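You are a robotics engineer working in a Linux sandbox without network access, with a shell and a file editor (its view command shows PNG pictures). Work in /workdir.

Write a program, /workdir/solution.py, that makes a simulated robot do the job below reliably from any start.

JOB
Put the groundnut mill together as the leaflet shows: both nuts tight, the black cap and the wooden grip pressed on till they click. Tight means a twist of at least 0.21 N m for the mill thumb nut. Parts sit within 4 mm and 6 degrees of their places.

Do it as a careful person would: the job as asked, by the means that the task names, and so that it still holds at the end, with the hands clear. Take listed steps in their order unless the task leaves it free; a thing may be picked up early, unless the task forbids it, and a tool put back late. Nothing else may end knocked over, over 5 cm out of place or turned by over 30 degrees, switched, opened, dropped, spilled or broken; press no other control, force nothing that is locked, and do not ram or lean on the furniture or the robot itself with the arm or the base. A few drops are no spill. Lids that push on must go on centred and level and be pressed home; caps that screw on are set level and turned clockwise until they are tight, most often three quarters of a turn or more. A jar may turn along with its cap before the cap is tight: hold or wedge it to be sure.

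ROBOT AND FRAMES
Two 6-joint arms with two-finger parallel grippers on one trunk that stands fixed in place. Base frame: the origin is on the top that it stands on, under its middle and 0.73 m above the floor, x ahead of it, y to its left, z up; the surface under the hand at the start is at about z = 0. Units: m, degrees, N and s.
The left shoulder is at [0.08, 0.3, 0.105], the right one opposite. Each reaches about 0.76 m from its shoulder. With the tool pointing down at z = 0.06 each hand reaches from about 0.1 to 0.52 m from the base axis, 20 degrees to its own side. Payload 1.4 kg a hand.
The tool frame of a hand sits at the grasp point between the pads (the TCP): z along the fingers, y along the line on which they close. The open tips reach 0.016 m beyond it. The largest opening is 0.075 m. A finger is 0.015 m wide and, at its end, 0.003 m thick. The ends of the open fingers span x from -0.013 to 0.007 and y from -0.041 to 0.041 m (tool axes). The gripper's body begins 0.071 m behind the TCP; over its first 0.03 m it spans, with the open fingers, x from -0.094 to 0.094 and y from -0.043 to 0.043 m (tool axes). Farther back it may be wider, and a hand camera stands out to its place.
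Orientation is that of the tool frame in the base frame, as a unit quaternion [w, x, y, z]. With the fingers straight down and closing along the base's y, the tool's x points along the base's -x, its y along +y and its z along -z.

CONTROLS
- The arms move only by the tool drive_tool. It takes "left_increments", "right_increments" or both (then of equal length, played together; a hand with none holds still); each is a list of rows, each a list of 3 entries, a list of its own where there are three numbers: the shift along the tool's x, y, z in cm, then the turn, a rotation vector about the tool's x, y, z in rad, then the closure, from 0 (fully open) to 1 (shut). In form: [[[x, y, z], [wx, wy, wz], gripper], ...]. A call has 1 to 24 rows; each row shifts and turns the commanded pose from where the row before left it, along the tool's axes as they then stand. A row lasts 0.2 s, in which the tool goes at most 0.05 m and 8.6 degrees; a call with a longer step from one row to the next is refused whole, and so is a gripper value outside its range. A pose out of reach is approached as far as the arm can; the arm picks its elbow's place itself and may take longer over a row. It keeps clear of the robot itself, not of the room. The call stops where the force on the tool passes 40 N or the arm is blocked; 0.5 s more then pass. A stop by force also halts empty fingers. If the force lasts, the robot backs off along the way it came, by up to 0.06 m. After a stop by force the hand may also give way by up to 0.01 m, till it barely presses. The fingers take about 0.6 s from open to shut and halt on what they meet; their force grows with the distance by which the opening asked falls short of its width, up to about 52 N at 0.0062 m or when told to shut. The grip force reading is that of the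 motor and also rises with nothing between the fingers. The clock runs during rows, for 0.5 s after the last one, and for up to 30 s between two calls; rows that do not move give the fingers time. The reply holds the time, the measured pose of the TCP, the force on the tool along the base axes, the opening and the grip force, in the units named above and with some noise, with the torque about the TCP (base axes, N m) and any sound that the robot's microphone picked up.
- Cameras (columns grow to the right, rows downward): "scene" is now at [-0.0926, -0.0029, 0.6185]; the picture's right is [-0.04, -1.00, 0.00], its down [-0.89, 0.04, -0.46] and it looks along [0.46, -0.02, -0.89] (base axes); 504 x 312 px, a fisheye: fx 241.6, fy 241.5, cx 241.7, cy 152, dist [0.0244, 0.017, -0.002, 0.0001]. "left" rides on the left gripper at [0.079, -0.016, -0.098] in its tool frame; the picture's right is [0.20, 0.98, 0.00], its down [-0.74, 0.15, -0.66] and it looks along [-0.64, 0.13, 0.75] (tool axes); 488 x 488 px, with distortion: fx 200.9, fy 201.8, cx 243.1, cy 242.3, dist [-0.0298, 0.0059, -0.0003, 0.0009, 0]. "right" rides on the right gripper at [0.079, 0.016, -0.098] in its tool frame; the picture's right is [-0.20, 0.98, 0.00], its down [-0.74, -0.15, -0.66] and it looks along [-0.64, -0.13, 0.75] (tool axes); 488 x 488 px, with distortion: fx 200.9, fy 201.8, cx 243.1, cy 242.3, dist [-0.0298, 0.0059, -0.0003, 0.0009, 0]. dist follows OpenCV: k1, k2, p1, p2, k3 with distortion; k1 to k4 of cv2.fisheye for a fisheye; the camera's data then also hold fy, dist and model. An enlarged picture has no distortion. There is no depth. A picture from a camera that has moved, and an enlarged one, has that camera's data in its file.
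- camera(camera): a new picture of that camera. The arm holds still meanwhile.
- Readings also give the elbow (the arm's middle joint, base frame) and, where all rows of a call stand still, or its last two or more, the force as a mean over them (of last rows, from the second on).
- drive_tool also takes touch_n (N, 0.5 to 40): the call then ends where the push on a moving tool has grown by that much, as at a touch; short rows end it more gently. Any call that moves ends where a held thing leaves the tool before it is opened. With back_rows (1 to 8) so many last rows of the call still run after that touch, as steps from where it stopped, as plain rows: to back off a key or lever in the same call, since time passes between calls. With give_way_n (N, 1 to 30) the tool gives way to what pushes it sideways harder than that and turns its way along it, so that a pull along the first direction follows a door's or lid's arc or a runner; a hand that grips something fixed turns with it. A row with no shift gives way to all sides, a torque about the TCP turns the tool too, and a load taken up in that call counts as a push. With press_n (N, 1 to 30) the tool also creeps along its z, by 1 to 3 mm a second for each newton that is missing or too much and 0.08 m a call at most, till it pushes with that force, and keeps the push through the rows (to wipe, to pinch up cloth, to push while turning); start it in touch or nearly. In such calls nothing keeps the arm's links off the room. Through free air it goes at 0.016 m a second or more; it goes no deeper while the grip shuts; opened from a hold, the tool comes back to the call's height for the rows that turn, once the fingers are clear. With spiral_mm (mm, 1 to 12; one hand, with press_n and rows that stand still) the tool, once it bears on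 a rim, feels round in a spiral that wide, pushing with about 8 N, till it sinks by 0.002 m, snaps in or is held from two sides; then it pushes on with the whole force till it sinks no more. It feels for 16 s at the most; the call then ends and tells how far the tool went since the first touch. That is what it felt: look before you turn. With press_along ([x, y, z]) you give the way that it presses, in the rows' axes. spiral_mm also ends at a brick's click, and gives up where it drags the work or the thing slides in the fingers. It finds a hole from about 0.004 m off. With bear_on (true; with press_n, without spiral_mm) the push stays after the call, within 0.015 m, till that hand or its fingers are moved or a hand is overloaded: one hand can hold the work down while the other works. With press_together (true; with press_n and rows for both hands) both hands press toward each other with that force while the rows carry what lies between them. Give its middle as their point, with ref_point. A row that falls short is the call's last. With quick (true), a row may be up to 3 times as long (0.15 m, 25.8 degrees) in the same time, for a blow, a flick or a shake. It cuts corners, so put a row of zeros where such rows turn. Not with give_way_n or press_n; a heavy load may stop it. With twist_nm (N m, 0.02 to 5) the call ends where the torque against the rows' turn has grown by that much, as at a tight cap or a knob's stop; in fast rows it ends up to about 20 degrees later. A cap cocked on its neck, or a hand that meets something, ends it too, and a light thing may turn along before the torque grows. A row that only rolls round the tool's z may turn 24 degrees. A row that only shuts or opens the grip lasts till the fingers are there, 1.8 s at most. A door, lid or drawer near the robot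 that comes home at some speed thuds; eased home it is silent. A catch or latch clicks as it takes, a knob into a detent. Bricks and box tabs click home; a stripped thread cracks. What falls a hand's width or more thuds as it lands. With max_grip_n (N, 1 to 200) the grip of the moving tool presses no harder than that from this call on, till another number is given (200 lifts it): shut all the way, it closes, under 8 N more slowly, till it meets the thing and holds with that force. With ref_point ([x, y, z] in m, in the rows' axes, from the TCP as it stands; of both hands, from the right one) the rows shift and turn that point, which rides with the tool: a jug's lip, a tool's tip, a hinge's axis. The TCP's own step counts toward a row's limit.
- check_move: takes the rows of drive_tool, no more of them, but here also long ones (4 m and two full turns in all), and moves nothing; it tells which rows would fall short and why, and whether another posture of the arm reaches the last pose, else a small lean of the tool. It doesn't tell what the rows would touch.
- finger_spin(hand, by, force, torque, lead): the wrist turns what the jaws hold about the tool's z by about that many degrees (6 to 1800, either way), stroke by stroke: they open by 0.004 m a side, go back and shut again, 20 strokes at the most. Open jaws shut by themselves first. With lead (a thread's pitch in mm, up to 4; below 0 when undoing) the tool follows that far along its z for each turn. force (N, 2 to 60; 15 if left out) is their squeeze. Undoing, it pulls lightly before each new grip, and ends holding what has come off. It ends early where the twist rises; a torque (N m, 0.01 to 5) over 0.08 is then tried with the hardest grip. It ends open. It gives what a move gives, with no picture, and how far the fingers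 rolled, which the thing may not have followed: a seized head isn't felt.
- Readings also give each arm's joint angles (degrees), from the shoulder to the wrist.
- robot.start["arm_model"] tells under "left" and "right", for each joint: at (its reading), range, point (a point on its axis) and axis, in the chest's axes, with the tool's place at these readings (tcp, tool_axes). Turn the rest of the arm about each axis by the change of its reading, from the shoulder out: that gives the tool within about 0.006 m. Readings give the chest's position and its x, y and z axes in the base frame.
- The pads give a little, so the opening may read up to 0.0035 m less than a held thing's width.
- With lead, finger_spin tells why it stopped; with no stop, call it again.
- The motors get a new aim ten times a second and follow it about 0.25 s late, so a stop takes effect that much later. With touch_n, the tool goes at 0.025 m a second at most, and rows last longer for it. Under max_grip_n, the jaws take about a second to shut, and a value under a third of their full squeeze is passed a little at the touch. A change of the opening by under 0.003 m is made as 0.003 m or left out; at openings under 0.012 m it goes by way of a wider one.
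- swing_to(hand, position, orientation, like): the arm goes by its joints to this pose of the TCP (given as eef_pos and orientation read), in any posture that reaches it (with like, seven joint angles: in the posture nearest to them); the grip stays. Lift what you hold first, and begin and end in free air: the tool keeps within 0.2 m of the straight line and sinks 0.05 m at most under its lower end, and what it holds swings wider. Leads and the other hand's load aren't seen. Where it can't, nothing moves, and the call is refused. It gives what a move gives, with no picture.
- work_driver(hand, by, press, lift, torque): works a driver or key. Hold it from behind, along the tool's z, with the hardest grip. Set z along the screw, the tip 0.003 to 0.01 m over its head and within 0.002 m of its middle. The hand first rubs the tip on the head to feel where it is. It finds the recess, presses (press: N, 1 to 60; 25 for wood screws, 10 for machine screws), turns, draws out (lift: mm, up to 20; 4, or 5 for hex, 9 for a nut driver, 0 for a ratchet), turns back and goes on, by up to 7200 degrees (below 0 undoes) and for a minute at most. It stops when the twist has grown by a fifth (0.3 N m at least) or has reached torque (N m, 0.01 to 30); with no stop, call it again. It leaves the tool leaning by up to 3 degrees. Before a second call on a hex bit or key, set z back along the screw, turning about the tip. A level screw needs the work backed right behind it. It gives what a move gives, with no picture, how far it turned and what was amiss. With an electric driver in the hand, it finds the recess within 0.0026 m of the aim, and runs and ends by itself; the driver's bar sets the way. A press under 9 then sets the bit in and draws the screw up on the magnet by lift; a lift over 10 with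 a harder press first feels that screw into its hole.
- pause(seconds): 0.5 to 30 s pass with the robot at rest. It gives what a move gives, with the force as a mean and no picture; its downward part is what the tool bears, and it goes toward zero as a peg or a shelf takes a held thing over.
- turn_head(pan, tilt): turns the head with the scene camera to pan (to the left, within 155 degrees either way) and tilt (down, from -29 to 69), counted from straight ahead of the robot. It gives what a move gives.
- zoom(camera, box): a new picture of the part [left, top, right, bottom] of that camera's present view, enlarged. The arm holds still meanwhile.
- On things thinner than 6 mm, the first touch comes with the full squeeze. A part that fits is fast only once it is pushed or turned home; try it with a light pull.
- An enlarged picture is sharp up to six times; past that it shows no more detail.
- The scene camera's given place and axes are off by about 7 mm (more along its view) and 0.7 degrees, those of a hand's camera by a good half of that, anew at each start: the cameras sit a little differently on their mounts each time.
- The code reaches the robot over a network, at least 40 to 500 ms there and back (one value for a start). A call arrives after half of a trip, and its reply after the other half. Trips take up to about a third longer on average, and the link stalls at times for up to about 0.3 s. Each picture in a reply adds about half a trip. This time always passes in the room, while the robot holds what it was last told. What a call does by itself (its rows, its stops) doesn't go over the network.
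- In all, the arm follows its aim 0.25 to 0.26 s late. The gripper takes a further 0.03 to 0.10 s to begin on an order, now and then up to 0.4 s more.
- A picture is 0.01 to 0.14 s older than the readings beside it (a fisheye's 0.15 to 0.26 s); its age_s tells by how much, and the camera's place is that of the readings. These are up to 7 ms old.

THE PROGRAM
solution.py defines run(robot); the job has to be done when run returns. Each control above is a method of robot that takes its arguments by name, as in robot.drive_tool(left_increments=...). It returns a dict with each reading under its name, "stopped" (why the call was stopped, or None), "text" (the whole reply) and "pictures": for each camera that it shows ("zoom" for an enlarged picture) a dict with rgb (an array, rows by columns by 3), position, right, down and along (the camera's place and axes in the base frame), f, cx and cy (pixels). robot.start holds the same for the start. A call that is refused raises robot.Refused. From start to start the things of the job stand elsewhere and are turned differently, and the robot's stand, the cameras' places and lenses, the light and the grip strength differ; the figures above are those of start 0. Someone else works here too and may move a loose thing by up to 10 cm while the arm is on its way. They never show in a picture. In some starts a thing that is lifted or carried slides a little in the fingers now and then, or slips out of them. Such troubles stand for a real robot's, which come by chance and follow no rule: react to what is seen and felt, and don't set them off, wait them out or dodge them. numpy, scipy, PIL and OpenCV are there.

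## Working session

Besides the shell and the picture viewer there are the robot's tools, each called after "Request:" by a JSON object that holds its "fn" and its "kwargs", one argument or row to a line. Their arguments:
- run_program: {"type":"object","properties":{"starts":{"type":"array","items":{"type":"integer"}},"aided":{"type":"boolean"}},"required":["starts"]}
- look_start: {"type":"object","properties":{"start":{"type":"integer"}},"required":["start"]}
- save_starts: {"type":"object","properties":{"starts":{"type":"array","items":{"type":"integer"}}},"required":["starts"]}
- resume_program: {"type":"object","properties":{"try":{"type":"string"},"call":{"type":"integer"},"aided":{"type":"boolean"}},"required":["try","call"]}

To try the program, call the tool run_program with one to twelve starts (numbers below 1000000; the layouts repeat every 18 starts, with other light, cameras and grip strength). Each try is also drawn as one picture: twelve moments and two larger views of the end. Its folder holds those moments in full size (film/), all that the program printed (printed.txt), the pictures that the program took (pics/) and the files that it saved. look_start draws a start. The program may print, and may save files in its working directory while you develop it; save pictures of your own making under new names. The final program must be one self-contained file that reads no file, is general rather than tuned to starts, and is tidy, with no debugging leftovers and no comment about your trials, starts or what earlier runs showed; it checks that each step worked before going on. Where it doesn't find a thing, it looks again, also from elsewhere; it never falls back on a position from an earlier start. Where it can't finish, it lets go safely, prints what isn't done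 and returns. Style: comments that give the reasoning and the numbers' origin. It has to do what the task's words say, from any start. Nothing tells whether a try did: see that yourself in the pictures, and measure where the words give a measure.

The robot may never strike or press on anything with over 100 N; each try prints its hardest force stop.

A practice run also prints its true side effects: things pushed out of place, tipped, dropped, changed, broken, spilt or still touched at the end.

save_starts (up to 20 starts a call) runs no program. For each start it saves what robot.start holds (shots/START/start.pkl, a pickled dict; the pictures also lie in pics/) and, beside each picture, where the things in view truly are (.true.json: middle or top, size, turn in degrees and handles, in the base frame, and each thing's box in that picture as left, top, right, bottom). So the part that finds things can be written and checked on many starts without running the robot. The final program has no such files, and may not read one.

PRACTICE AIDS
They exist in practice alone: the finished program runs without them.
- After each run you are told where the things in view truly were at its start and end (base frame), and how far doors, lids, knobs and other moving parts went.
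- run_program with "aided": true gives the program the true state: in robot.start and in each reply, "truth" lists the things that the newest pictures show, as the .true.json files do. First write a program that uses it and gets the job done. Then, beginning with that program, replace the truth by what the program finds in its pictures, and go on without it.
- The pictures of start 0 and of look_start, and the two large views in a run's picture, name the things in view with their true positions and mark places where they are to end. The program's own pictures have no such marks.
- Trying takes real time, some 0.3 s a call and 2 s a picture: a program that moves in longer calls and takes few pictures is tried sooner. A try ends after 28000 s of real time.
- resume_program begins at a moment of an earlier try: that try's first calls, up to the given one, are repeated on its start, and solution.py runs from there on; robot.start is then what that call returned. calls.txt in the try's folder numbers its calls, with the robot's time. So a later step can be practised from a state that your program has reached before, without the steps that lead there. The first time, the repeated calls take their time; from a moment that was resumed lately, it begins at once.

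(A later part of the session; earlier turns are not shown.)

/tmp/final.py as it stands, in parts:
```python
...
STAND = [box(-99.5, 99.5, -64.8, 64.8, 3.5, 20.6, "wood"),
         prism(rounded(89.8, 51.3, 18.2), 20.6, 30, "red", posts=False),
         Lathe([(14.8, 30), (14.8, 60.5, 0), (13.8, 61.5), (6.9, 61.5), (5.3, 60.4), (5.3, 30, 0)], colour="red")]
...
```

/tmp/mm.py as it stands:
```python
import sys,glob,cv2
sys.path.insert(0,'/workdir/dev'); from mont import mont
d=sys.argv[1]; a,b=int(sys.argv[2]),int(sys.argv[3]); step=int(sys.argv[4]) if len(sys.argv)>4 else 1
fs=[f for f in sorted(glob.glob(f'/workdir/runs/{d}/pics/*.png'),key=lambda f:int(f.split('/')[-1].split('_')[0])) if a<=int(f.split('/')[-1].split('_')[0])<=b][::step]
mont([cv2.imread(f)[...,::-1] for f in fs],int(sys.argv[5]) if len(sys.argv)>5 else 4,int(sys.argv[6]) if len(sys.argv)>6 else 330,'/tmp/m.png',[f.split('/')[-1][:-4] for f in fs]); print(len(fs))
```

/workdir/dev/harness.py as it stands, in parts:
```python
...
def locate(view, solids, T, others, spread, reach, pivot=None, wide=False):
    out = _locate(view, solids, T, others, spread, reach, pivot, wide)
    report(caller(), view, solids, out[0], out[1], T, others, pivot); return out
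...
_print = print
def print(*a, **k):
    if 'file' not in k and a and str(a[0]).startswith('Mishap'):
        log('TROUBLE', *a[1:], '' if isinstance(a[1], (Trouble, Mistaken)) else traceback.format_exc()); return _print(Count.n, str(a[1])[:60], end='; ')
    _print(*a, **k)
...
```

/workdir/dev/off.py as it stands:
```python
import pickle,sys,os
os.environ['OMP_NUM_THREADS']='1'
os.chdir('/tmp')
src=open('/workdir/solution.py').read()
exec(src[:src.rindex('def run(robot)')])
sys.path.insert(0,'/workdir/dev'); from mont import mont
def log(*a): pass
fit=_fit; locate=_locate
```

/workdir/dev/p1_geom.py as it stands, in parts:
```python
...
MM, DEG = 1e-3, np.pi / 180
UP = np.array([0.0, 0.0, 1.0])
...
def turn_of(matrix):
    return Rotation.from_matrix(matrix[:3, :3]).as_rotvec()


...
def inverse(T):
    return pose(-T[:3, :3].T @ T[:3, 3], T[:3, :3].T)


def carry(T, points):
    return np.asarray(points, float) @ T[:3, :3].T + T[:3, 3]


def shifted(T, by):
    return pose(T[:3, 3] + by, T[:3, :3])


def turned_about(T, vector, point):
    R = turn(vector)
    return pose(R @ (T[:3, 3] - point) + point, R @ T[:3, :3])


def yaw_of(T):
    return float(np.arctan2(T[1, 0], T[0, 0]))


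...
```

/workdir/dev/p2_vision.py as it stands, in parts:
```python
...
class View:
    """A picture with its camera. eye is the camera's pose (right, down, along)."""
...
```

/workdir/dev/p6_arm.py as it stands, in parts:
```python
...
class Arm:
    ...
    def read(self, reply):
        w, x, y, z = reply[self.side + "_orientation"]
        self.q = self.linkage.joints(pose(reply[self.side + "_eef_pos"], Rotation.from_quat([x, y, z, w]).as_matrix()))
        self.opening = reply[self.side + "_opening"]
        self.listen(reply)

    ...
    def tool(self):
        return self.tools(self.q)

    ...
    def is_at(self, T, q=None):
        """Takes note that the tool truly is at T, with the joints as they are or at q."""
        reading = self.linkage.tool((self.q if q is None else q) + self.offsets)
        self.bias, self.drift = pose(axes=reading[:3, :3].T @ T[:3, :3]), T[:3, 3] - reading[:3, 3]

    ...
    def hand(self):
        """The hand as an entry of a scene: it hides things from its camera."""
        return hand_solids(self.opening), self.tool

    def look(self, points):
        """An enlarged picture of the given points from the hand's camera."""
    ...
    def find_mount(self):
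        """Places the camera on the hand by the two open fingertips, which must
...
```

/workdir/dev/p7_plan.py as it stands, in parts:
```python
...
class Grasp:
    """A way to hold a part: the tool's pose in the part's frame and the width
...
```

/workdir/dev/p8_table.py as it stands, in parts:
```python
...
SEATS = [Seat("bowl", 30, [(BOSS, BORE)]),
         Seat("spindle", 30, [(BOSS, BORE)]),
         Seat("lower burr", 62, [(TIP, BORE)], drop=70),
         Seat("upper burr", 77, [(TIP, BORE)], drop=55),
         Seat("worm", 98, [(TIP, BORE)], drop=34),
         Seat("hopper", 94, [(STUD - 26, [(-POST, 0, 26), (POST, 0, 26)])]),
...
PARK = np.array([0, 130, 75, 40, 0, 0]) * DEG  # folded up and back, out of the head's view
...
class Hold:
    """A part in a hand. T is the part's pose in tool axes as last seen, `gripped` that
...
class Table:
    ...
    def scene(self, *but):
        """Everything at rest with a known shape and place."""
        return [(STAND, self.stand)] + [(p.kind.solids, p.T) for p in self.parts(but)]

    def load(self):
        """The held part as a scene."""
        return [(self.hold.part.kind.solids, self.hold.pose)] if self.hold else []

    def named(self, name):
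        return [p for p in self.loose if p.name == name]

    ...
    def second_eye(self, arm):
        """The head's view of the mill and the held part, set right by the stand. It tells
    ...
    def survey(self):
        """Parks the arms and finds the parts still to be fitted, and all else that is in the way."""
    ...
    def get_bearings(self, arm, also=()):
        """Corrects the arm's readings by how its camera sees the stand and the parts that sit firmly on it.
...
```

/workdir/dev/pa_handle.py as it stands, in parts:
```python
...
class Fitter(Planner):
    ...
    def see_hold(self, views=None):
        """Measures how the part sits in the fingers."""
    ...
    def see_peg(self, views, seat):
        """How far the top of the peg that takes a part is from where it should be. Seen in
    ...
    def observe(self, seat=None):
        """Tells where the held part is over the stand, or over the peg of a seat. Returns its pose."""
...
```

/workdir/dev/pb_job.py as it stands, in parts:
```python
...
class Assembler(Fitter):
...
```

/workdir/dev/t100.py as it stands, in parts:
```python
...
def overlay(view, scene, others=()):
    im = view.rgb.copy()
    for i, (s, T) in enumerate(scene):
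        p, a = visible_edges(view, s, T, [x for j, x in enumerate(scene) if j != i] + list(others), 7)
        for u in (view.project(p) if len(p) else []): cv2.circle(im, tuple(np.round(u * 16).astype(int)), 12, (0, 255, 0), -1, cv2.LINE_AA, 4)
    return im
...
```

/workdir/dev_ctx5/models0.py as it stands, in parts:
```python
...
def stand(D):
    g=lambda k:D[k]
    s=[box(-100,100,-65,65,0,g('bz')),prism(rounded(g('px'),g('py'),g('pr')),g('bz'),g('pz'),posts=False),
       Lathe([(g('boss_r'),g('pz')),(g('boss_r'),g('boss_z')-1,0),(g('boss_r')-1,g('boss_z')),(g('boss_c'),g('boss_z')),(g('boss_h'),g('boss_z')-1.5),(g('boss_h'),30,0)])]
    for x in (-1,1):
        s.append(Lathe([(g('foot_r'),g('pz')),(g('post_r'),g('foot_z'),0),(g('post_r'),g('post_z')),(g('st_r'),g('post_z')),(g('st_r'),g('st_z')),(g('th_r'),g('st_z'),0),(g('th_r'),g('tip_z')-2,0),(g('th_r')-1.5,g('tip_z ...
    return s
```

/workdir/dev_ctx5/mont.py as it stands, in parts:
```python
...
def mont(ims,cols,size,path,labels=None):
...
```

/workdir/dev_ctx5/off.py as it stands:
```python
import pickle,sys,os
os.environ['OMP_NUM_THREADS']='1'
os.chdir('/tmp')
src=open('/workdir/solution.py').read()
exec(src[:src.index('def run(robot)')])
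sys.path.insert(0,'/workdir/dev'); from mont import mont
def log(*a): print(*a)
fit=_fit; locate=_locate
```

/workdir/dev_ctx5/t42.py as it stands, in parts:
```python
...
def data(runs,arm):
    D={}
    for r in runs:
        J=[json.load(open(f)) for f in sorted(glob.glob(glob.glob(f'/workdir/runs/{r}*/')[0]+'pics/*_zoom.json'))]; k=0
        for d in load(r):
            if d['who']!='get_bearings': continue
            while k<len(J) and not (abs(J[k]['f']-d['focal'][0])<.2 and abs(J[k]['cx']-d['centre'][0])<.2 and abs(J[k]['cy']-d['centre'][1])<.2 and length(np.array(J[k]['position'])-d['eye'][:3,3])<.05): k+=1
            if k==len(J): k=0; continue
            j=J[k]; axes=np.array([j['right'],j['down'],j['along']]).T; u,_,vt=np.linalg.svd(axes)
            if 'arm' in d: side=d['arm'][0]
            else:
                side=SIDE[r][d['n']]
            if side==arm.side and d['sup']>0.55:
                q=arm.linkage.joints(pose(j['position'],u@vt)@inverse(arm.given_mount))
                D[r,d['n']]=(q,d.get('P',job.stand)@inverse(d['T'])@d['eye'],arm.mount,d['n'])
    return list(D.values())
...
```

View /tmp/m.png

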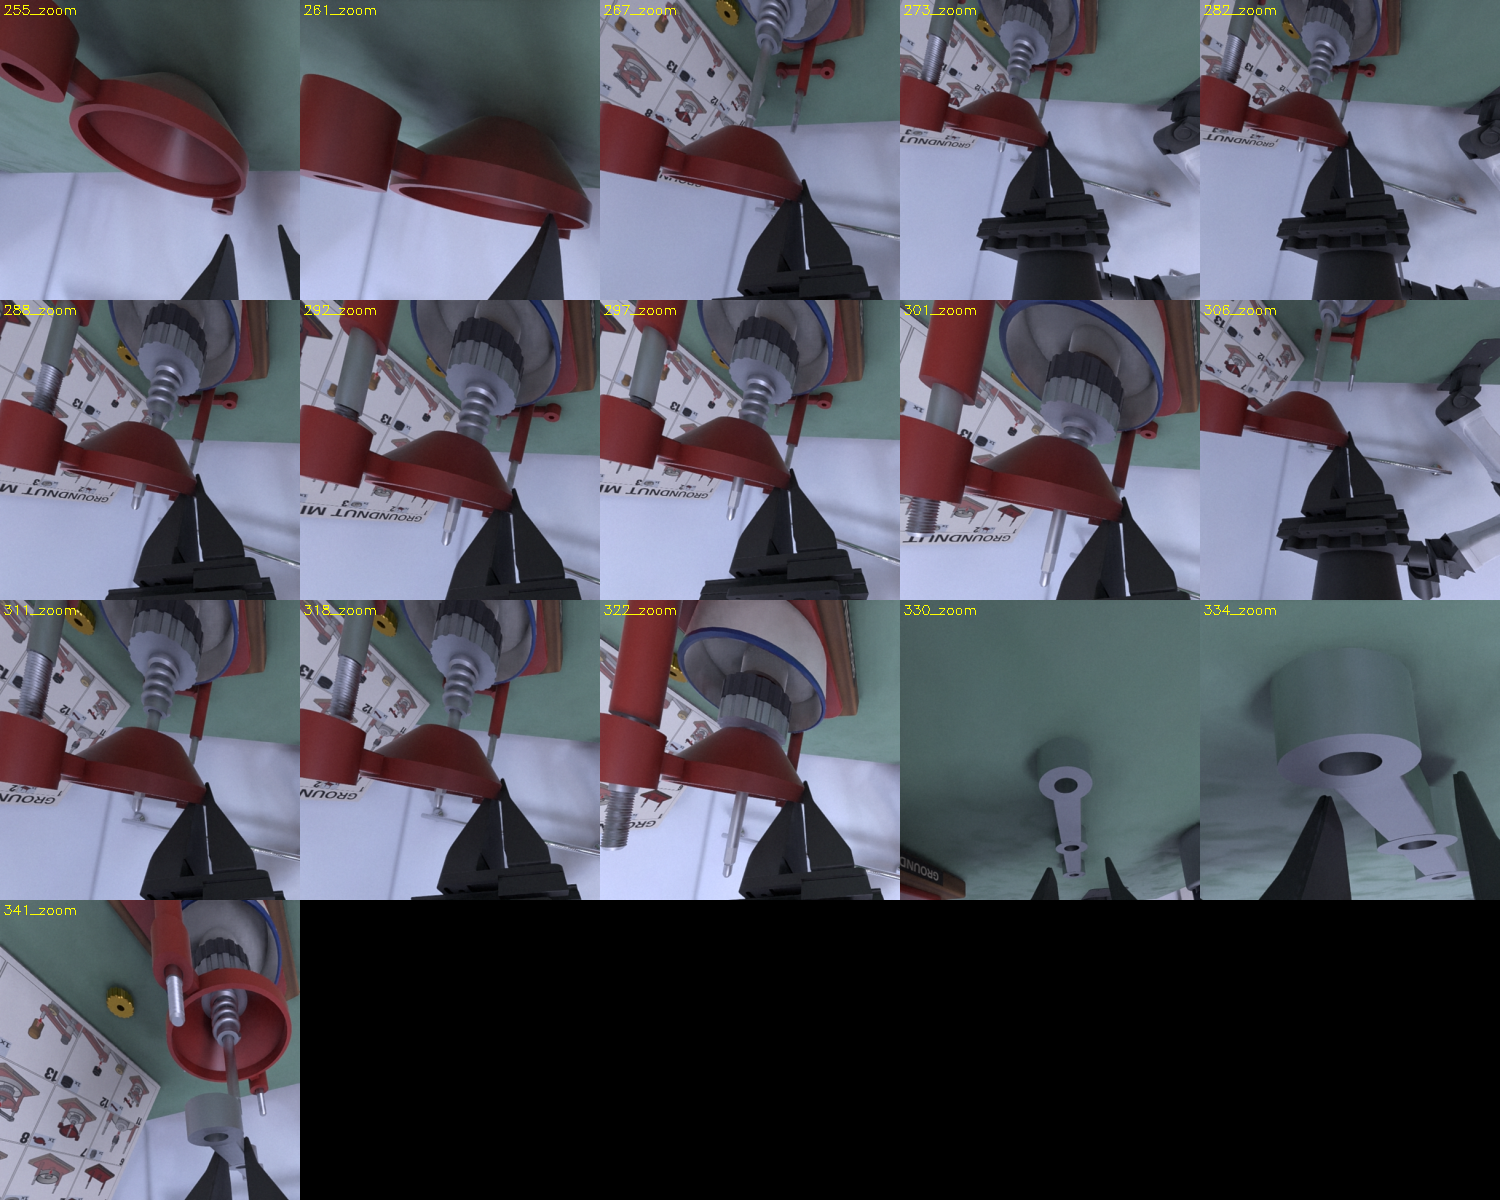

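```bash
cd /workdir; python /tmp/mm.py 052_start117 334 375 1 4 400
```

```text
20
```

View /tmp/m.png

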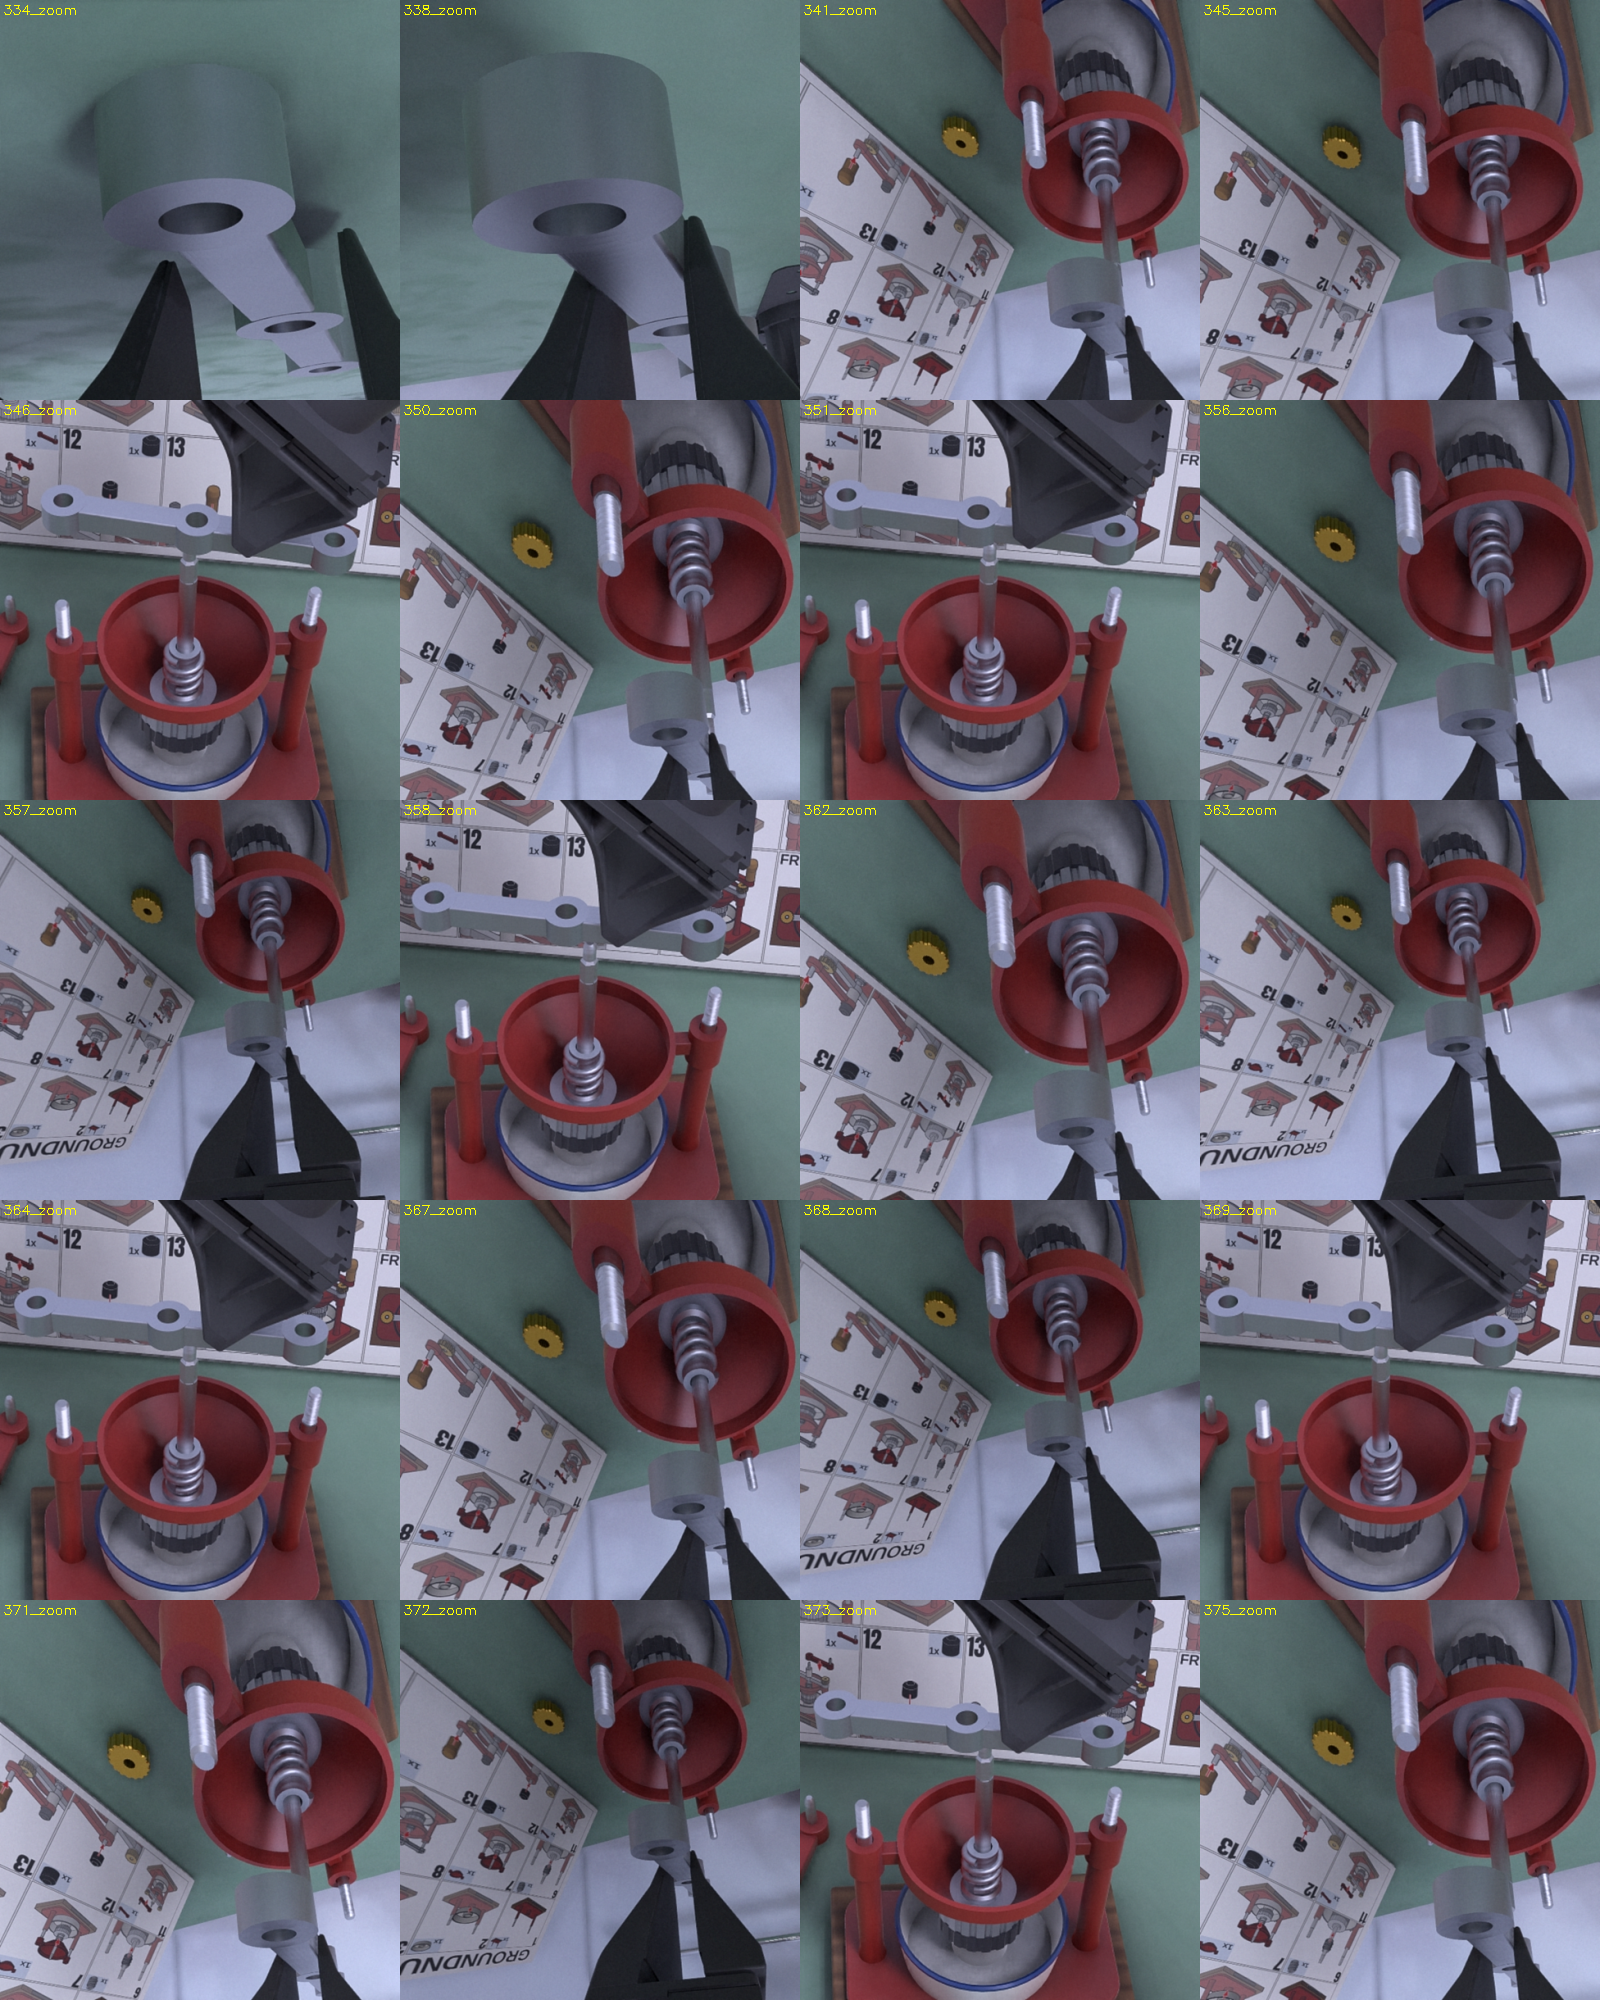

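```bash
cd /workdir; cat runs/052_start117/pics/345_zoom.json; echo; cat runs/052_start117/pics/346_zoom.json; echo; cat runs/052_start117/pics/010_scene.json; echo; ls runs/052_start117/pics | grep png | head -30 | tr '\n' ' '; cat dev/p2_vision.py
```

```text
{"position": [0.3194, -0.1338, 0.2643], "right": [-0.9673, 0.2178, 0.1306], "down": [0.1655, 0.1512, 0.9745], "along": [0.1925, 0.9643, -0.1823], "f": 357.3, "cx": 378.3, "cy": 447.0, "age_s": 0.027}
{"position": [-0.0828, 0.0107, 0.6294], "right": [0.1383, -0.9904, 0.0], "down": [-0.8005, -0.1118, -0.5888], "along": [0.5831, 0.0814, -0.8083], "f": 1392.7, "cx": 152.4, "cy": 415.5, "age_s": 0.201}
{"position": [-0.0828, 0.0107, 0.6294], "right": [0.1383, -0.9904, 0.0], "down": [-0.8005, -0.1118, -0.5888], "along": [0.5831, 0.0814, -0.8083], "f": 241.6, "cx": 241.7, "cy": 152.0, "fy": 241.5, "dist": [0.0244, 0.017, -0.002, 0.0001], "model": "fisheye", "age_s": 0.177}
000_left.png 000_right.png 000_scene.png 004_zoom.png 008_zoom.png 010_scene.png 011_zoom.png 012_zoom.png 013_zoom.png 014_zoom.png 015_zoom.png 016_zoom.png 019_zoom.png 024_zoom.png 029_zoom.png 033_zoom.png 035_zoom.png 040_zoom.png 044_zoom.png 046_zoom.png 049_zoom.png 051_zoom.png 057_zoom.png 061_zoom.png 065_zoom.png 067_zoom.png 074_zoom.png 077_zoom.png 078_zoom.png 083_zoom.png 

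# ----------------------------------------------------------------------------
# Pictures, and fitting a model's edges to them.
# ----------------------------------------------------------------------------
class View:
    """A picture with its camera. eye is the camera's pose (right, down, along)."""

    def __init__(self, picture, eye=None):
        self.rgb = np.asarray(picture["rgb"])
        self.height, self.width = self.rgb.shape[:2]
        self.focal = np.array([picture["f"], picture.get("fy", picture["f"])], float)
        self.centre = np.array([picture["cx"], picture["cy"]], float)
        self.model, self.dist = picture.get("model"), picture.get("dist")
        axes = np.array([picture["right"], picture["down"], picture["along"]], float).T
        u, _, vt = np.linalg.svd(axes)
        self.eye = pose(picture["position"], u @ vt) if eye is None else eye
        # Logarithms make an edge as strong in shade as in bright light.
        self.log = cv2.GaussianBlur(np.log(self.rgb.astype(np.float32) + 12), (0, 0), 0.8)

    def project(self, points):
        c = carry(inverse(self.eye), np.atleast_2d(points))
        xy = c[..., :2] / np.maximum(c[..., 2:], 1e-3)
        rr = np.sum(xy * xy, -1, keepdims=True) if self.model else None
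        if self.model == "fisheye":
            a = np.arctan(np.sqrt(rr))
            xy = unit(xy) * a * (1 + sum(k * a ** (2 * i + 2) for i, k in enumerate(self.dist)))
        elif self.model:
            k1, k2, p1, p2 = self.dist[:4]
            x, y, rr = xy[:, :1], xy[:, 1:], np.minimum(rr, 4.0)
            xy = xy * (1 + k1 * rr + k2 * rr * rr) + np.hstack(
                [2 * p1 * x * y + p2 * (rr + 2 * x * x), p1 * (rr + 2 * y * y) + 2 * p2 * x * y])
        return xy * self.focal + self.centre

    def inside(self, pixels, margin=0):
        return np.all((pixels >= margin) & (pixels <= np.array([self.width, self.height]) - 1 - margin), -1)

    def box_around(self, points):
        """A square box for zoom that holds the points, as far as the picture goes."""
        pixels = np.clip(self.project(points), 0, [self.width, self.height])
        side = int(np.clip(np.ptp(pixels, axis=0).max(), 84, self.height))  # 84 px: six times enlarged
        corner = (pixels.min(0) + pixels.max(0) - side) / 2
        left, top = np.clip(corner, 0, [self.width - side, self.height - side]).astype(int).tolist()
        return [left, top, left + side, top + side]

    def pick(self, image, pixels, beyond):
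        """The image's values at the nearest pixels; `beyond` outside of it."""
        column = np.clip(pixels[..., 0] + 0.5, 0, self.width - 1).astype(int)
        row = np.clip(pixels[..., 1] + 0.5, 0, self.height - 1).astype(int)
        return np.where(self.inside(pixels), image[row, column], beyond)

    def sample(self, image, pixels):
        pixels = np.asarray(pixels, np.float32)
        return cv2.remap(image, pixels[..., 0], pixels[..., 1], cv2.INTER_LINEAR,
                         borderMode=cv2.BORDER_REPLICATE)


def visible_edges(view, solids, T, others, spacing=5.0):
    """Points on the edges that the view shows of a model at T, with their
    directions, about `spacing` pixels apart."""
    eye = view.eye[:3, 3]
    local_eye = carry(inverse(T), eye)
    found = [edge for solid in solids for edge in solid.edges(local_eye, spacing / view.focal[0])]
    points = carry(T, np.vstack([p for p, _ in found]))
    along = np.vstack([d for _, d in found]) @ T[:3, :3].T
    keep = view.inside(view.project(points), 3) & ((points - eye) @ view.eye[:3, 2] > 0.02)
    points, along = points[keep], along[keep]
    far = np.linalg.norm(points - eye, axis=1)
    keep = first_hit([(solids, T)] + list(others), eye, unit(points - eye)) > far - 0.7 * MM
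    return points[keep], along[keep]


def edge_normals(view, points, along):
    pixels = view.project(points)
    tangent = unit(view.project(points + 0.2 * MM * along) - pixels)
    return pixels, tangent, np.c_[-tangent[:, 1], tangent[:, 0]]


def edge_profiles(view, pixels, tangent, normal, reach):
    """How much like an edge (0 to 1) the picture is at each whole pixel up to
    `reach` along each normal, and that edge's offset to a fraction of a pixel."""
    offsets = np.arange(-reach - 2, reach + 3, dtype=float)
    line = pixels[:, None] + offsets[None, :, None] * normal[:, None]
    strips = [view.sample(view.log, line + s * tangent[:, None]) for s in (-1.5, 0, 1.5)]
    mean = sum(strips) / 3
    across = np.linalg.norm(mean[:, 2:] - mean[:, :-2], axis=2) / 2
    lengthwise = np.linalg.norm(strips[2] - strips[0], axis=2)[:, 2:-2] / 3
    left, mid, right = across[:, :-2], across[:, 1:-1], across[:, 2:]
    peak = (mid > left) & (mid >= right)
    fine = offsets[2:-2] + np.where(peak, (right - left) / (2 * (2 * mid - left - right) + 1e-9), 0)
    # Sensor grain gives slopes of about 0.015 a pixel; clear edges 0.05 and more.
    strength = mid ** 2 / (mid ** 2 + 0.04 ** 2 + (2 * lengthwise) ** 2)
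    return np.where(peak, strength, 0), fine


def fit(views, solids, T, others=(), spread=(5 * MM, 3 * DEG), prior=None, reach=4 * MM, pivot=None):
    """Moves the model from T until its edges lie on the pictures' edges.

    Each edge point is drawn to the picture's edges within a window that
    narrows from `reach` to about a pixel. `spread` is how far the model may
    plausibly be from `prior`: shift and turn, each one number or one for each
    axis of the frame, about `pivot` (else the model's middle). Returns the pose
    and its support: the share of the edges that the pictures bear out."""
    prior = T if prior is None else prior
    hull = hull_of(solids)
    middle = (hull.min(0) + hull.max(0)) / 2 if pivot is None else pivot
    stiffness = np.diag(1 / np.r_[np.ones(3) * spread[0], np.ones(3) * spread[1]] ** 2)
    for stage in range(7):
        gathered = []
        centre = carry(T, middle)
        for view in views:
            points, along = visible_edges(view, solids, T, others)
            if len(points) < 5:
                continue
            pixels, tangent, normal = edge_normals(view, points, along)
            scale = view.focal[0] / length(points.mean(0) - view.eye[:3, 3])
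            window = max(reach * scale * 0.55 ** stage if stage < 5 else 0, 1.2)
            strength, offset = edge_profiles(view, pixels, tangent, normal, int(min(2 * window + 2, 60)))
            slope = np.stack([np.sum((view.project(points + 1e-4 * e) - pixels) * normal, 1) / 1e-4
                              for e in np.eye(3)], 1)
            gathered.append((np.hstack([slope, np.cross(points - centre, slope)]), strength, offset, window))
        if not gathered:
            return T, 0.0
        away = np.r_[centre - carry(prior, middle), turn_of(T @ inverse(prior))]
        step = np.zeros(6)
        for _ in range(5):
            H, g, borne = stiffness.copy(), -stiffness @ (away + step), []
            for J, strength, offset, window in gathered:
                miss = offset - (J @ step)[:, None]
                pull = strength * np.exp(-0.5 * (miss / window) ** 2)
                total = pull.sum(1) + 0.15  # the 0.15 stands for "no edge here"
                # Neighbouring points err alike, so each counts as 2 px off at best.
                weight = pull.sum(1) / total / (4 + window ** 2)
                H += J.T @ (J * weight[:, None])
                g += J.T @ ((pull * miss).sum(1) / total / (4 + window ** 2))
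                borne.append(pull.max(1))
            step += np.linalg.solve(H, g)
        support = float(np.concatenate(borne).mean())
        T = shifted(turned_about(T, step[3:], centre), step[:3])
    return T, support


def edge_strengths(view, solids, T, others):
    """For each point on a model's visible edges, how well the picture shows an edge there (0 to 1)."""
    points, along = visible_edges(view, solids, T, others)
    if len(points) < 5:
        return np.zeros(1)
    return edge_profiles(view, *edge_normals(view, points, along), 2)[0].max(1)


def slide_to_edges(view, solids, T, others, reach):
    """Slides the model across the view, by up to `reach`, to where its edges
    match best. Returns the pose there and the match (0 to 1)."""
    points, along = visible_edges(view, solids, T, others, spacing=8)
    if len(points) < 8:
        return T, 0.0
    depth = (points.mean(0) - view.eye[:3, 3]) @ view.eye[:3, 2]
    pixels, _, normal = edge_normals(view, points, along)
    span = reach * view.focal[0] / depth
    stride = max(span / 24, 1.0)
    soft = cv2.GaussianBlur(view.log, (0, 0), 0.7 * stride)
    slopes = [cv2.Sobel(soft, -1, 1 - i, i) * (stride + 1) / 16 for i in (0, 1)]
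    steps = np.arange(-span, span + stride / 2, stride)
    shifts = np.stack(np.meshgrid(steps, steps), -1).reshape(-1, 2)
    at = pixels + shifts[:, None]
    gx, gy = (view.sample(slope, at) for slope in slopes)
    across = np.sum((gx * normal[:, :1] + gy * normal[:, 1:]) ** 2, 2)
    lengthwise = np.sum((gy * normal[:, :1] - gx * normal[:, 1:]) ** 2, 2)
    match = (across / (across + 0.04 ** 2 + 4 * lengthwise)).mean(1)
    best = int(np.argmax(match))
    return shifted(T, view.eye[:3, :2] @ (shifts[best] * depth / view.focal)), float(match[best])


def locate(view, solids, T, others, spread, reach, pivot=None, wide=False):
    """Fits a model that may be up to `reach` from T: across the view, and if the
    search is `wide`, along it too. Returns its pose and support."""
    hull = carry(T, hull_of(solids))
    line = hull.mean(0) - view.eye[:3, 3]
    # Depths are so close together that the model's outline moves by about 1.5 mm from one to the next.
    count = int(reach / length(line) * np.ptp(hull, axis=0).max() / (3 * MM)) + 1 if wide else 0
    slid = sorted((slide_to_edges(view, solids, shifted(T, unit(line) * reach * n / max(count, 1)), others, reach)
                   for n in range(-count, count + 1)), key=lambda start: -start[1])
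    return max((fit([view], solids, start, others, spread, T, 3 * MM, pivot)
                for start in [T] + [start for start, _ in slid[:3]]), key=lambda f: f[1])
```

Request:
{"fn": "save_starts", "kwargs": {
  "starts": [117]
}}

```text
shots/117: start.pkl, pics/000_scene.true.json, pics/000_right.true.json, pics/000_left.true.json
```

```bash
mkdir -p /tmp/rp; cd /workdir/dev; cat > t117.py <<'EOF'
exec(open('/workdir/dev/off.py').read())
import json, glob
D='/workdir/runs/052_start117/pics/'
def pic(n,kind='zoom'):
    d=json.load(open(D+'%03d_%s.json'%(n,kind))); d['rgb']=cv2.imread(D+'%03d_%s.png'%(n,kind))[...,::-1].copy(); return d
class Fake:
    def __init__(s): s.start=pickle.load(open('/workdir/shots/117/start.pkl','rb')); s.q=[]
    def zoom(s,camera,box):
        n=s.q.pop(0) if len(s.q)>1 else s.q[0]; s.last=n
        return {'pictures':{'zoom':pic(n)},'text':''}
R=Fake(); J=Assembler(R)
for a,n in zip(J.arms,(4,8)):
    R.q=[n]; a.find_mount(); a.q=PARK.copy()
J.head=View(pic(10,'scene')); R.q=list(range(11,17)); J.survey()
print(J.stand[:3,3], yaw_of(J.stand)/DEG)
for step in range(6):
    p=J.named(SEATS[step].name)[0]; J.loose.remove(p); p.T=J.stand@SEATS[step].place; J.fitted.append(p)
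arm=J.arms[1]
R.q=[341]; arm.opening=0.0125; arm.look(np.zeros((1,3))+0.3)
part=J.named('bridge')[0]
print('tool tilt',np.arccos(-arm.tool[2,2])/DEG, arm.tool[:3,3])
R.q=[341]; J.get_bearings(arm); print('tool tilt',np.arccos(-arm.tool[2,2])/DEG, arm.tool[:3,3])
pickle.dump(0,open('/tmp/rp/x','wb'))
g=Grasp((-28,0,8),0,float(sys.argv[1]) if len(sys.argv)>1 else 39,13.6)
J.hold=Hold(arm,part,g,inverse(g.tool))
_f=fit
def fit(views,solids,T,*a,**k):
    out=_f(views,solids,T,*a,**k)
    if solids is part.kind.solids: _print('      fit',len(views),'sup %.2f'%out[1],'in grasp',(g.tool@out[0])[:3,3]*1000,turn_of(g.tool@out[0])/DEG)
    return out
def show(n):
    T=J.hold.pose; sp=J.fitted[1].T
    _print(n,'bridge',(T[:3,3]-J.stand[:3,3])*1000,'lean',T[:2,2]/DEG,'spindle tip',(carry(sp,[0,0,.187])-J.stand[:3,3])*1000,'tool',(arm.tool[:3,3]-J.stand[:3,3])*1000)
R.q=[338]; J.see_hold(); show(338)
R.q=[341]; J.observe(); show(341)
ims=[]
for q in ([345,346],[350,351],[356,357,358],[362,363,364]):
    R.q=list(q)
    views=[]
    R.q=q[:-1]; views=[J.get_bearings(arm)]; R.q=q[-1:]; views.append(J.second_eye(arm))
    J.see_hold(views); show(q)
    d=J.see_peg(views,SEATS[6]); _print('   peg',d*1000)
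    for v in views: ims.append(overlay(v,J.load()+[(J.fitted[1].kind.solids,J.fitted[1].T),(STAND,J.stand)],[arm.hand()]+J.scene()[1:2]+J.scene()[3:]))
    arm.is_at(shifted(arm.tool,-d))
mont(ims,4,450,'/tmp/m.png')
EOF
python t117.py 2>&1 | tail -50
```

```text
[0.36 0.03 0.  ] 90.80562549053197
tool tilt 38.44896374544406 [ 0.34 -0.02  0.25]
tool tilt 38.52617195117564 [ 0.36 -0.01  0.25]
      fit 1 sup 0.65 in grasp [-0.34 -0.17  0.71] [-0.28 -0.23  0.62]
338 bridge [-191.87  -28.81   56.78] lean [0.35 0.8 ] spindle tip [  0.   0. 217.] tool [-184.48  -62.78   75.37]
      fit 1 sup 0.65 in grasp [-0.34 -0.32  0.56] [ 0.49 -0.16  0.36]
341 bridge [  1.19  -6.14 235.7 ] lean [-0.05  0.32] spindle tip [  0.   0. 217.] tool [ -0.28 -41.02 254.16]
      fit 2 sup 0.32 in grasp [-0.9  -0.04  0.58] [0.64 0.01 0.39]
      fit 2 sup 0.31 in grasp [-1.15 -0.06  0.57] [0.82 0.09 0.32]
      fit 2 sup 0.23 in grasp [-0.54 -6.39  2.6 ] [ 0.01 -1.64 -4.57]
      fit 2 sup 0.16 in grasp [-2.34 -0.73 14.54] [-1.98 -9.59 -0.46]
[345, 346] bridge [  1.77  -1.74 221.06] lean [ 0.35 -0.12] spindle tip [  0.   0. 217.] tool [  0.5  -36.26 239.15]
   peg [ 4.43  9.11 -0.26]
      fit 2 sup 0.32 in grasp [-0.22 -0.39  0.53] [ 0.25 -0.2   0.33]
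      fit 2 sup 0.32 in grasp [-0.22 -0.41  0.51] [ 0.29 -0.19  0.31]
      fit 2 sup 0.18 in grasp [ 1.7  -4.81  4.08] [-0.58 -3.48 -2.73]
      fit 2 sup 0.16 in grasp [ 2.66  1.1  14.78] [ -1.92 -12.34   2.17]
[350, 351] bridge [  7.29   9.12 219.79] lean [-0.38  0.97] spindle tip [  4.43   9.11 216.74] tool [  5.34 -25.64 238.69]
   peg [ 4.08  9.11 -0.27]
      fit 2 sup 0.27 in grasp [-2.8   0.09  0.86] [ 2.07  0.41 -0.18]
      fit 2 sup 0.28 in grasp [-3.28  0.27  1.  ] [ 2.45  0.44 -0.2 ]
      fit 2 sup 0.17 in grasp [-1.54 -2.62  5.75] [ 2.38 -3.44 -2.28]
      fit 2 sup 0.16 in grasp [-7.91 -0.57 -6.04] [ 4.25 18.75 -0.19]
[356, 357, 358] bridge [  5.5   12.41 220.76] lean [2.61 2.12] spindle tip [  4.08   9.11 216.73] tool [  5.16 -19.63 239.63]
   peg [ 4.26  9.22 -0.26]
      fit 2 sup 0.28 in grasp [-2.97 -0.28  1.02] [ 1.05  0.3  -0.29]
      fit 2 sup 0.28 in grasp [-3.18 -0.24  1.02] [ 1.34  0.36 -0.33]
      fit 2 sup 0.17 in grasp [-1.98 -1.01  9.33] [-1.14 -5.69 -0.61]
      fit 2 sup 0.17 in grasp [ 0.14  0.29 18.39] [  5.14 -14.11   0.76]
[362, 363, 364] bridge [  3.83  11.14 219.6 ] lean [2.19 2.96] spindle tip [  4.26   9.22 216.74] tool [  3.29 -20.42 238.82]
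   peg [ 4.15  9.36 -0.28]
```

View /tmp/m.png

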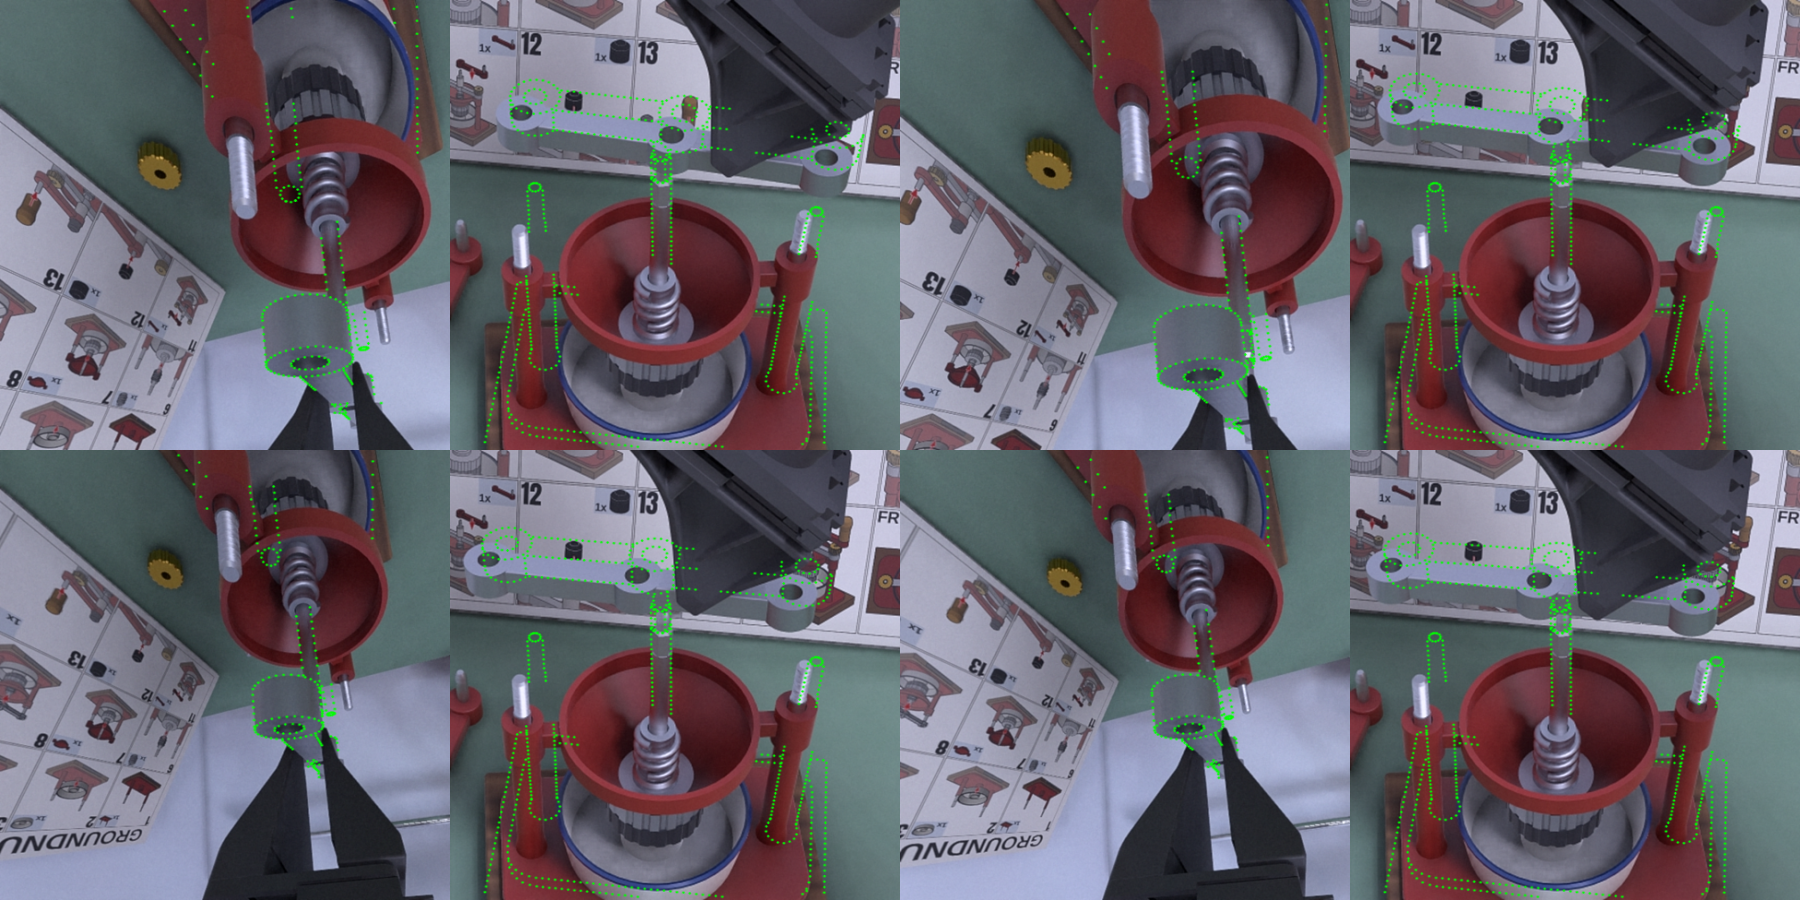

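```bash
cd /workdir/dev; cat > /tmp/t117b.py <<'EOF'
src=open('/workdir/dev/t117.py').read()
exec(src[:src.index('for step in range(6)')])
ns=[int(f.split('/')[-1][:3]) for f in sorted(glob.glob(D+'*_zoom.json')) if abs(json.load(open(f))['position'][2]-0.6294)<0.002 and json.load(open(f))['f']>1100]
_print(ns)
S=J.stand
for n in [n for n in ns if 150<n<350]+ns[-3:]:
    v=View(pic(n),J.head.eye)
    T,s=locate(v,STAND,S,[],(1.5*MM,0.1*DEG),6*MM)
    best=max((locate(v,STAND,turned_about(S,a*DEG*UP,S[:3,3]),[],(np.array([20,20,0.5])*MM,np.array([0.1,0.1,4])*DEG),0.03) for a in range(-16,17,4)),key=lambda f:f[1])
    _print(n,'%.2f'%s,(T-S)[:3,3]*1000,'wide %.2f'%best[1],(best[0]-S)[:3,3]*1000,'%.1f'%((yaw_of(best[0])-yaw_of(S))/DEG))
EOF
python /tmp/t117b.py 2>&1 | tail -50; cd ../runs; cat 05[013]*/log.txt | grep "second_eye stand" | awk '{print $5}' | sort -n | awk '{a[NR]=$1} END{print NR, a[1],a[int(NR*.01)],a[int(NR*.05)],a[int(NR*.1)],a[int(NR*.25)],a[int(NR*.5)],a[int(NR*.9)]}'; cat 05[013]*/log.txt | grep "second_eye stand" | head -3
```

```text
[0.36 0.03 0.  ] 90.80562549053197
[78, 85, 91, 95, 98, 100, 101, 105, 109, 110, 110, 111, 111, 125, 125, 126, 128, 129, 129, 132, 132, 136, 137, 137, 163, 170, 174, 177, 209, 212, 238, 243, 246, 346, 351, 358, 364, 369, 373, 377, 381, 386, 393, 397, 404, 411, 418, 425, 432, 436, 440, 446, 453, 460, 464, 470, 474, 477, 484, 491, 496, 500, 509, 516, 523, 528, 532, 536, 541, 546, 550, 554, 559, 566, 574, 581, 585, 589, 595, 601, 606, 610, 616, 625, 635, 641, 647, 654, 660, 664, 694, 699, 706, 710, 714, 721, 726, 730, 734, 742, 748, 752, 767, 773, 776, 780, 786, 793, 797, 801, 808, 813, 817, 821, 828, 833, 837, 841, 846, 850, 859, 867, 874, 878, 882, 888, 892, 942, 948, 954, 959, 963, 999]
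163 0.57 [-0.49 -0.04  0.49] wide 0.57 [-0.34 -0.03  0.29] -0.0
170 0.58 [-0.38 -0.03  0.44] wide 0.57 [-0.23 -0.03  0.27] -0.1
174 0.58 [-0.5  -0.04  0.52] wide 0.58 [-0.33 -0.02  0.29] -0.0
177 0.58 [-0.46 -0.02  0.49] wide 0.58 [-0.31 -0.01  0.27] -0.1
209 0.54 [-0.23  0.05  0.33] wide 0.54 [-0.18  0.04  0.19] -0.1
212 0.54 [-0.21  0.04  0.32] wide 0.54 [-0.11  0.05  0.18] -0.1
238 0.53 [0.04 0.06 0.23] wide 0.53 [0.19 0.07 0.1 ] -0.1
243 0.53 [-0.    0.06  0.23] wide 0.53 [0.09 0.06 0.12] -0.1
246 0.53 [-0.13  0.06  0.3 ] wide 0.53 [0.09 0.08 0.14] -0.1
346 0.22 [-0.72  6.09 -1.29] wide 0.45 [-16.62   4.74   0.29] 10.8
959 0.22 [-2.64  6.   -3.4 ] wide 0.48 [-17.25   4.64   0.57] 10.7
963 0.23 [-1.96  5.93 -1.89] wide 0.48 [-17.17   4.64   0.49] 10.8
999 0.22 [-2.9   5.93 -0.95] wide 0.45 [-17.15   4.63   0.61] 10.7
1241 0.13 0.33 0.39 0.51 0.58 0.64 0.68
[66]     second_eye stand sup 0.64 d [-0.4  -0.34  0.34] r [ 0.09  0.06 -0.01]
[72]     second_eye stand sup 0.64 d [-0.44 -0.35  0.38] r [ 0.09  0.06 -0.02]
[76]     second_eye stand sup 0.64 d [-0.39 -0.35  0.34] r [ 0.09  0.06 -0.02]
```

```bash
cd /workdir; python /tmp/mm.py 052_start117 279 326 1 5 300
```

```text
17
```

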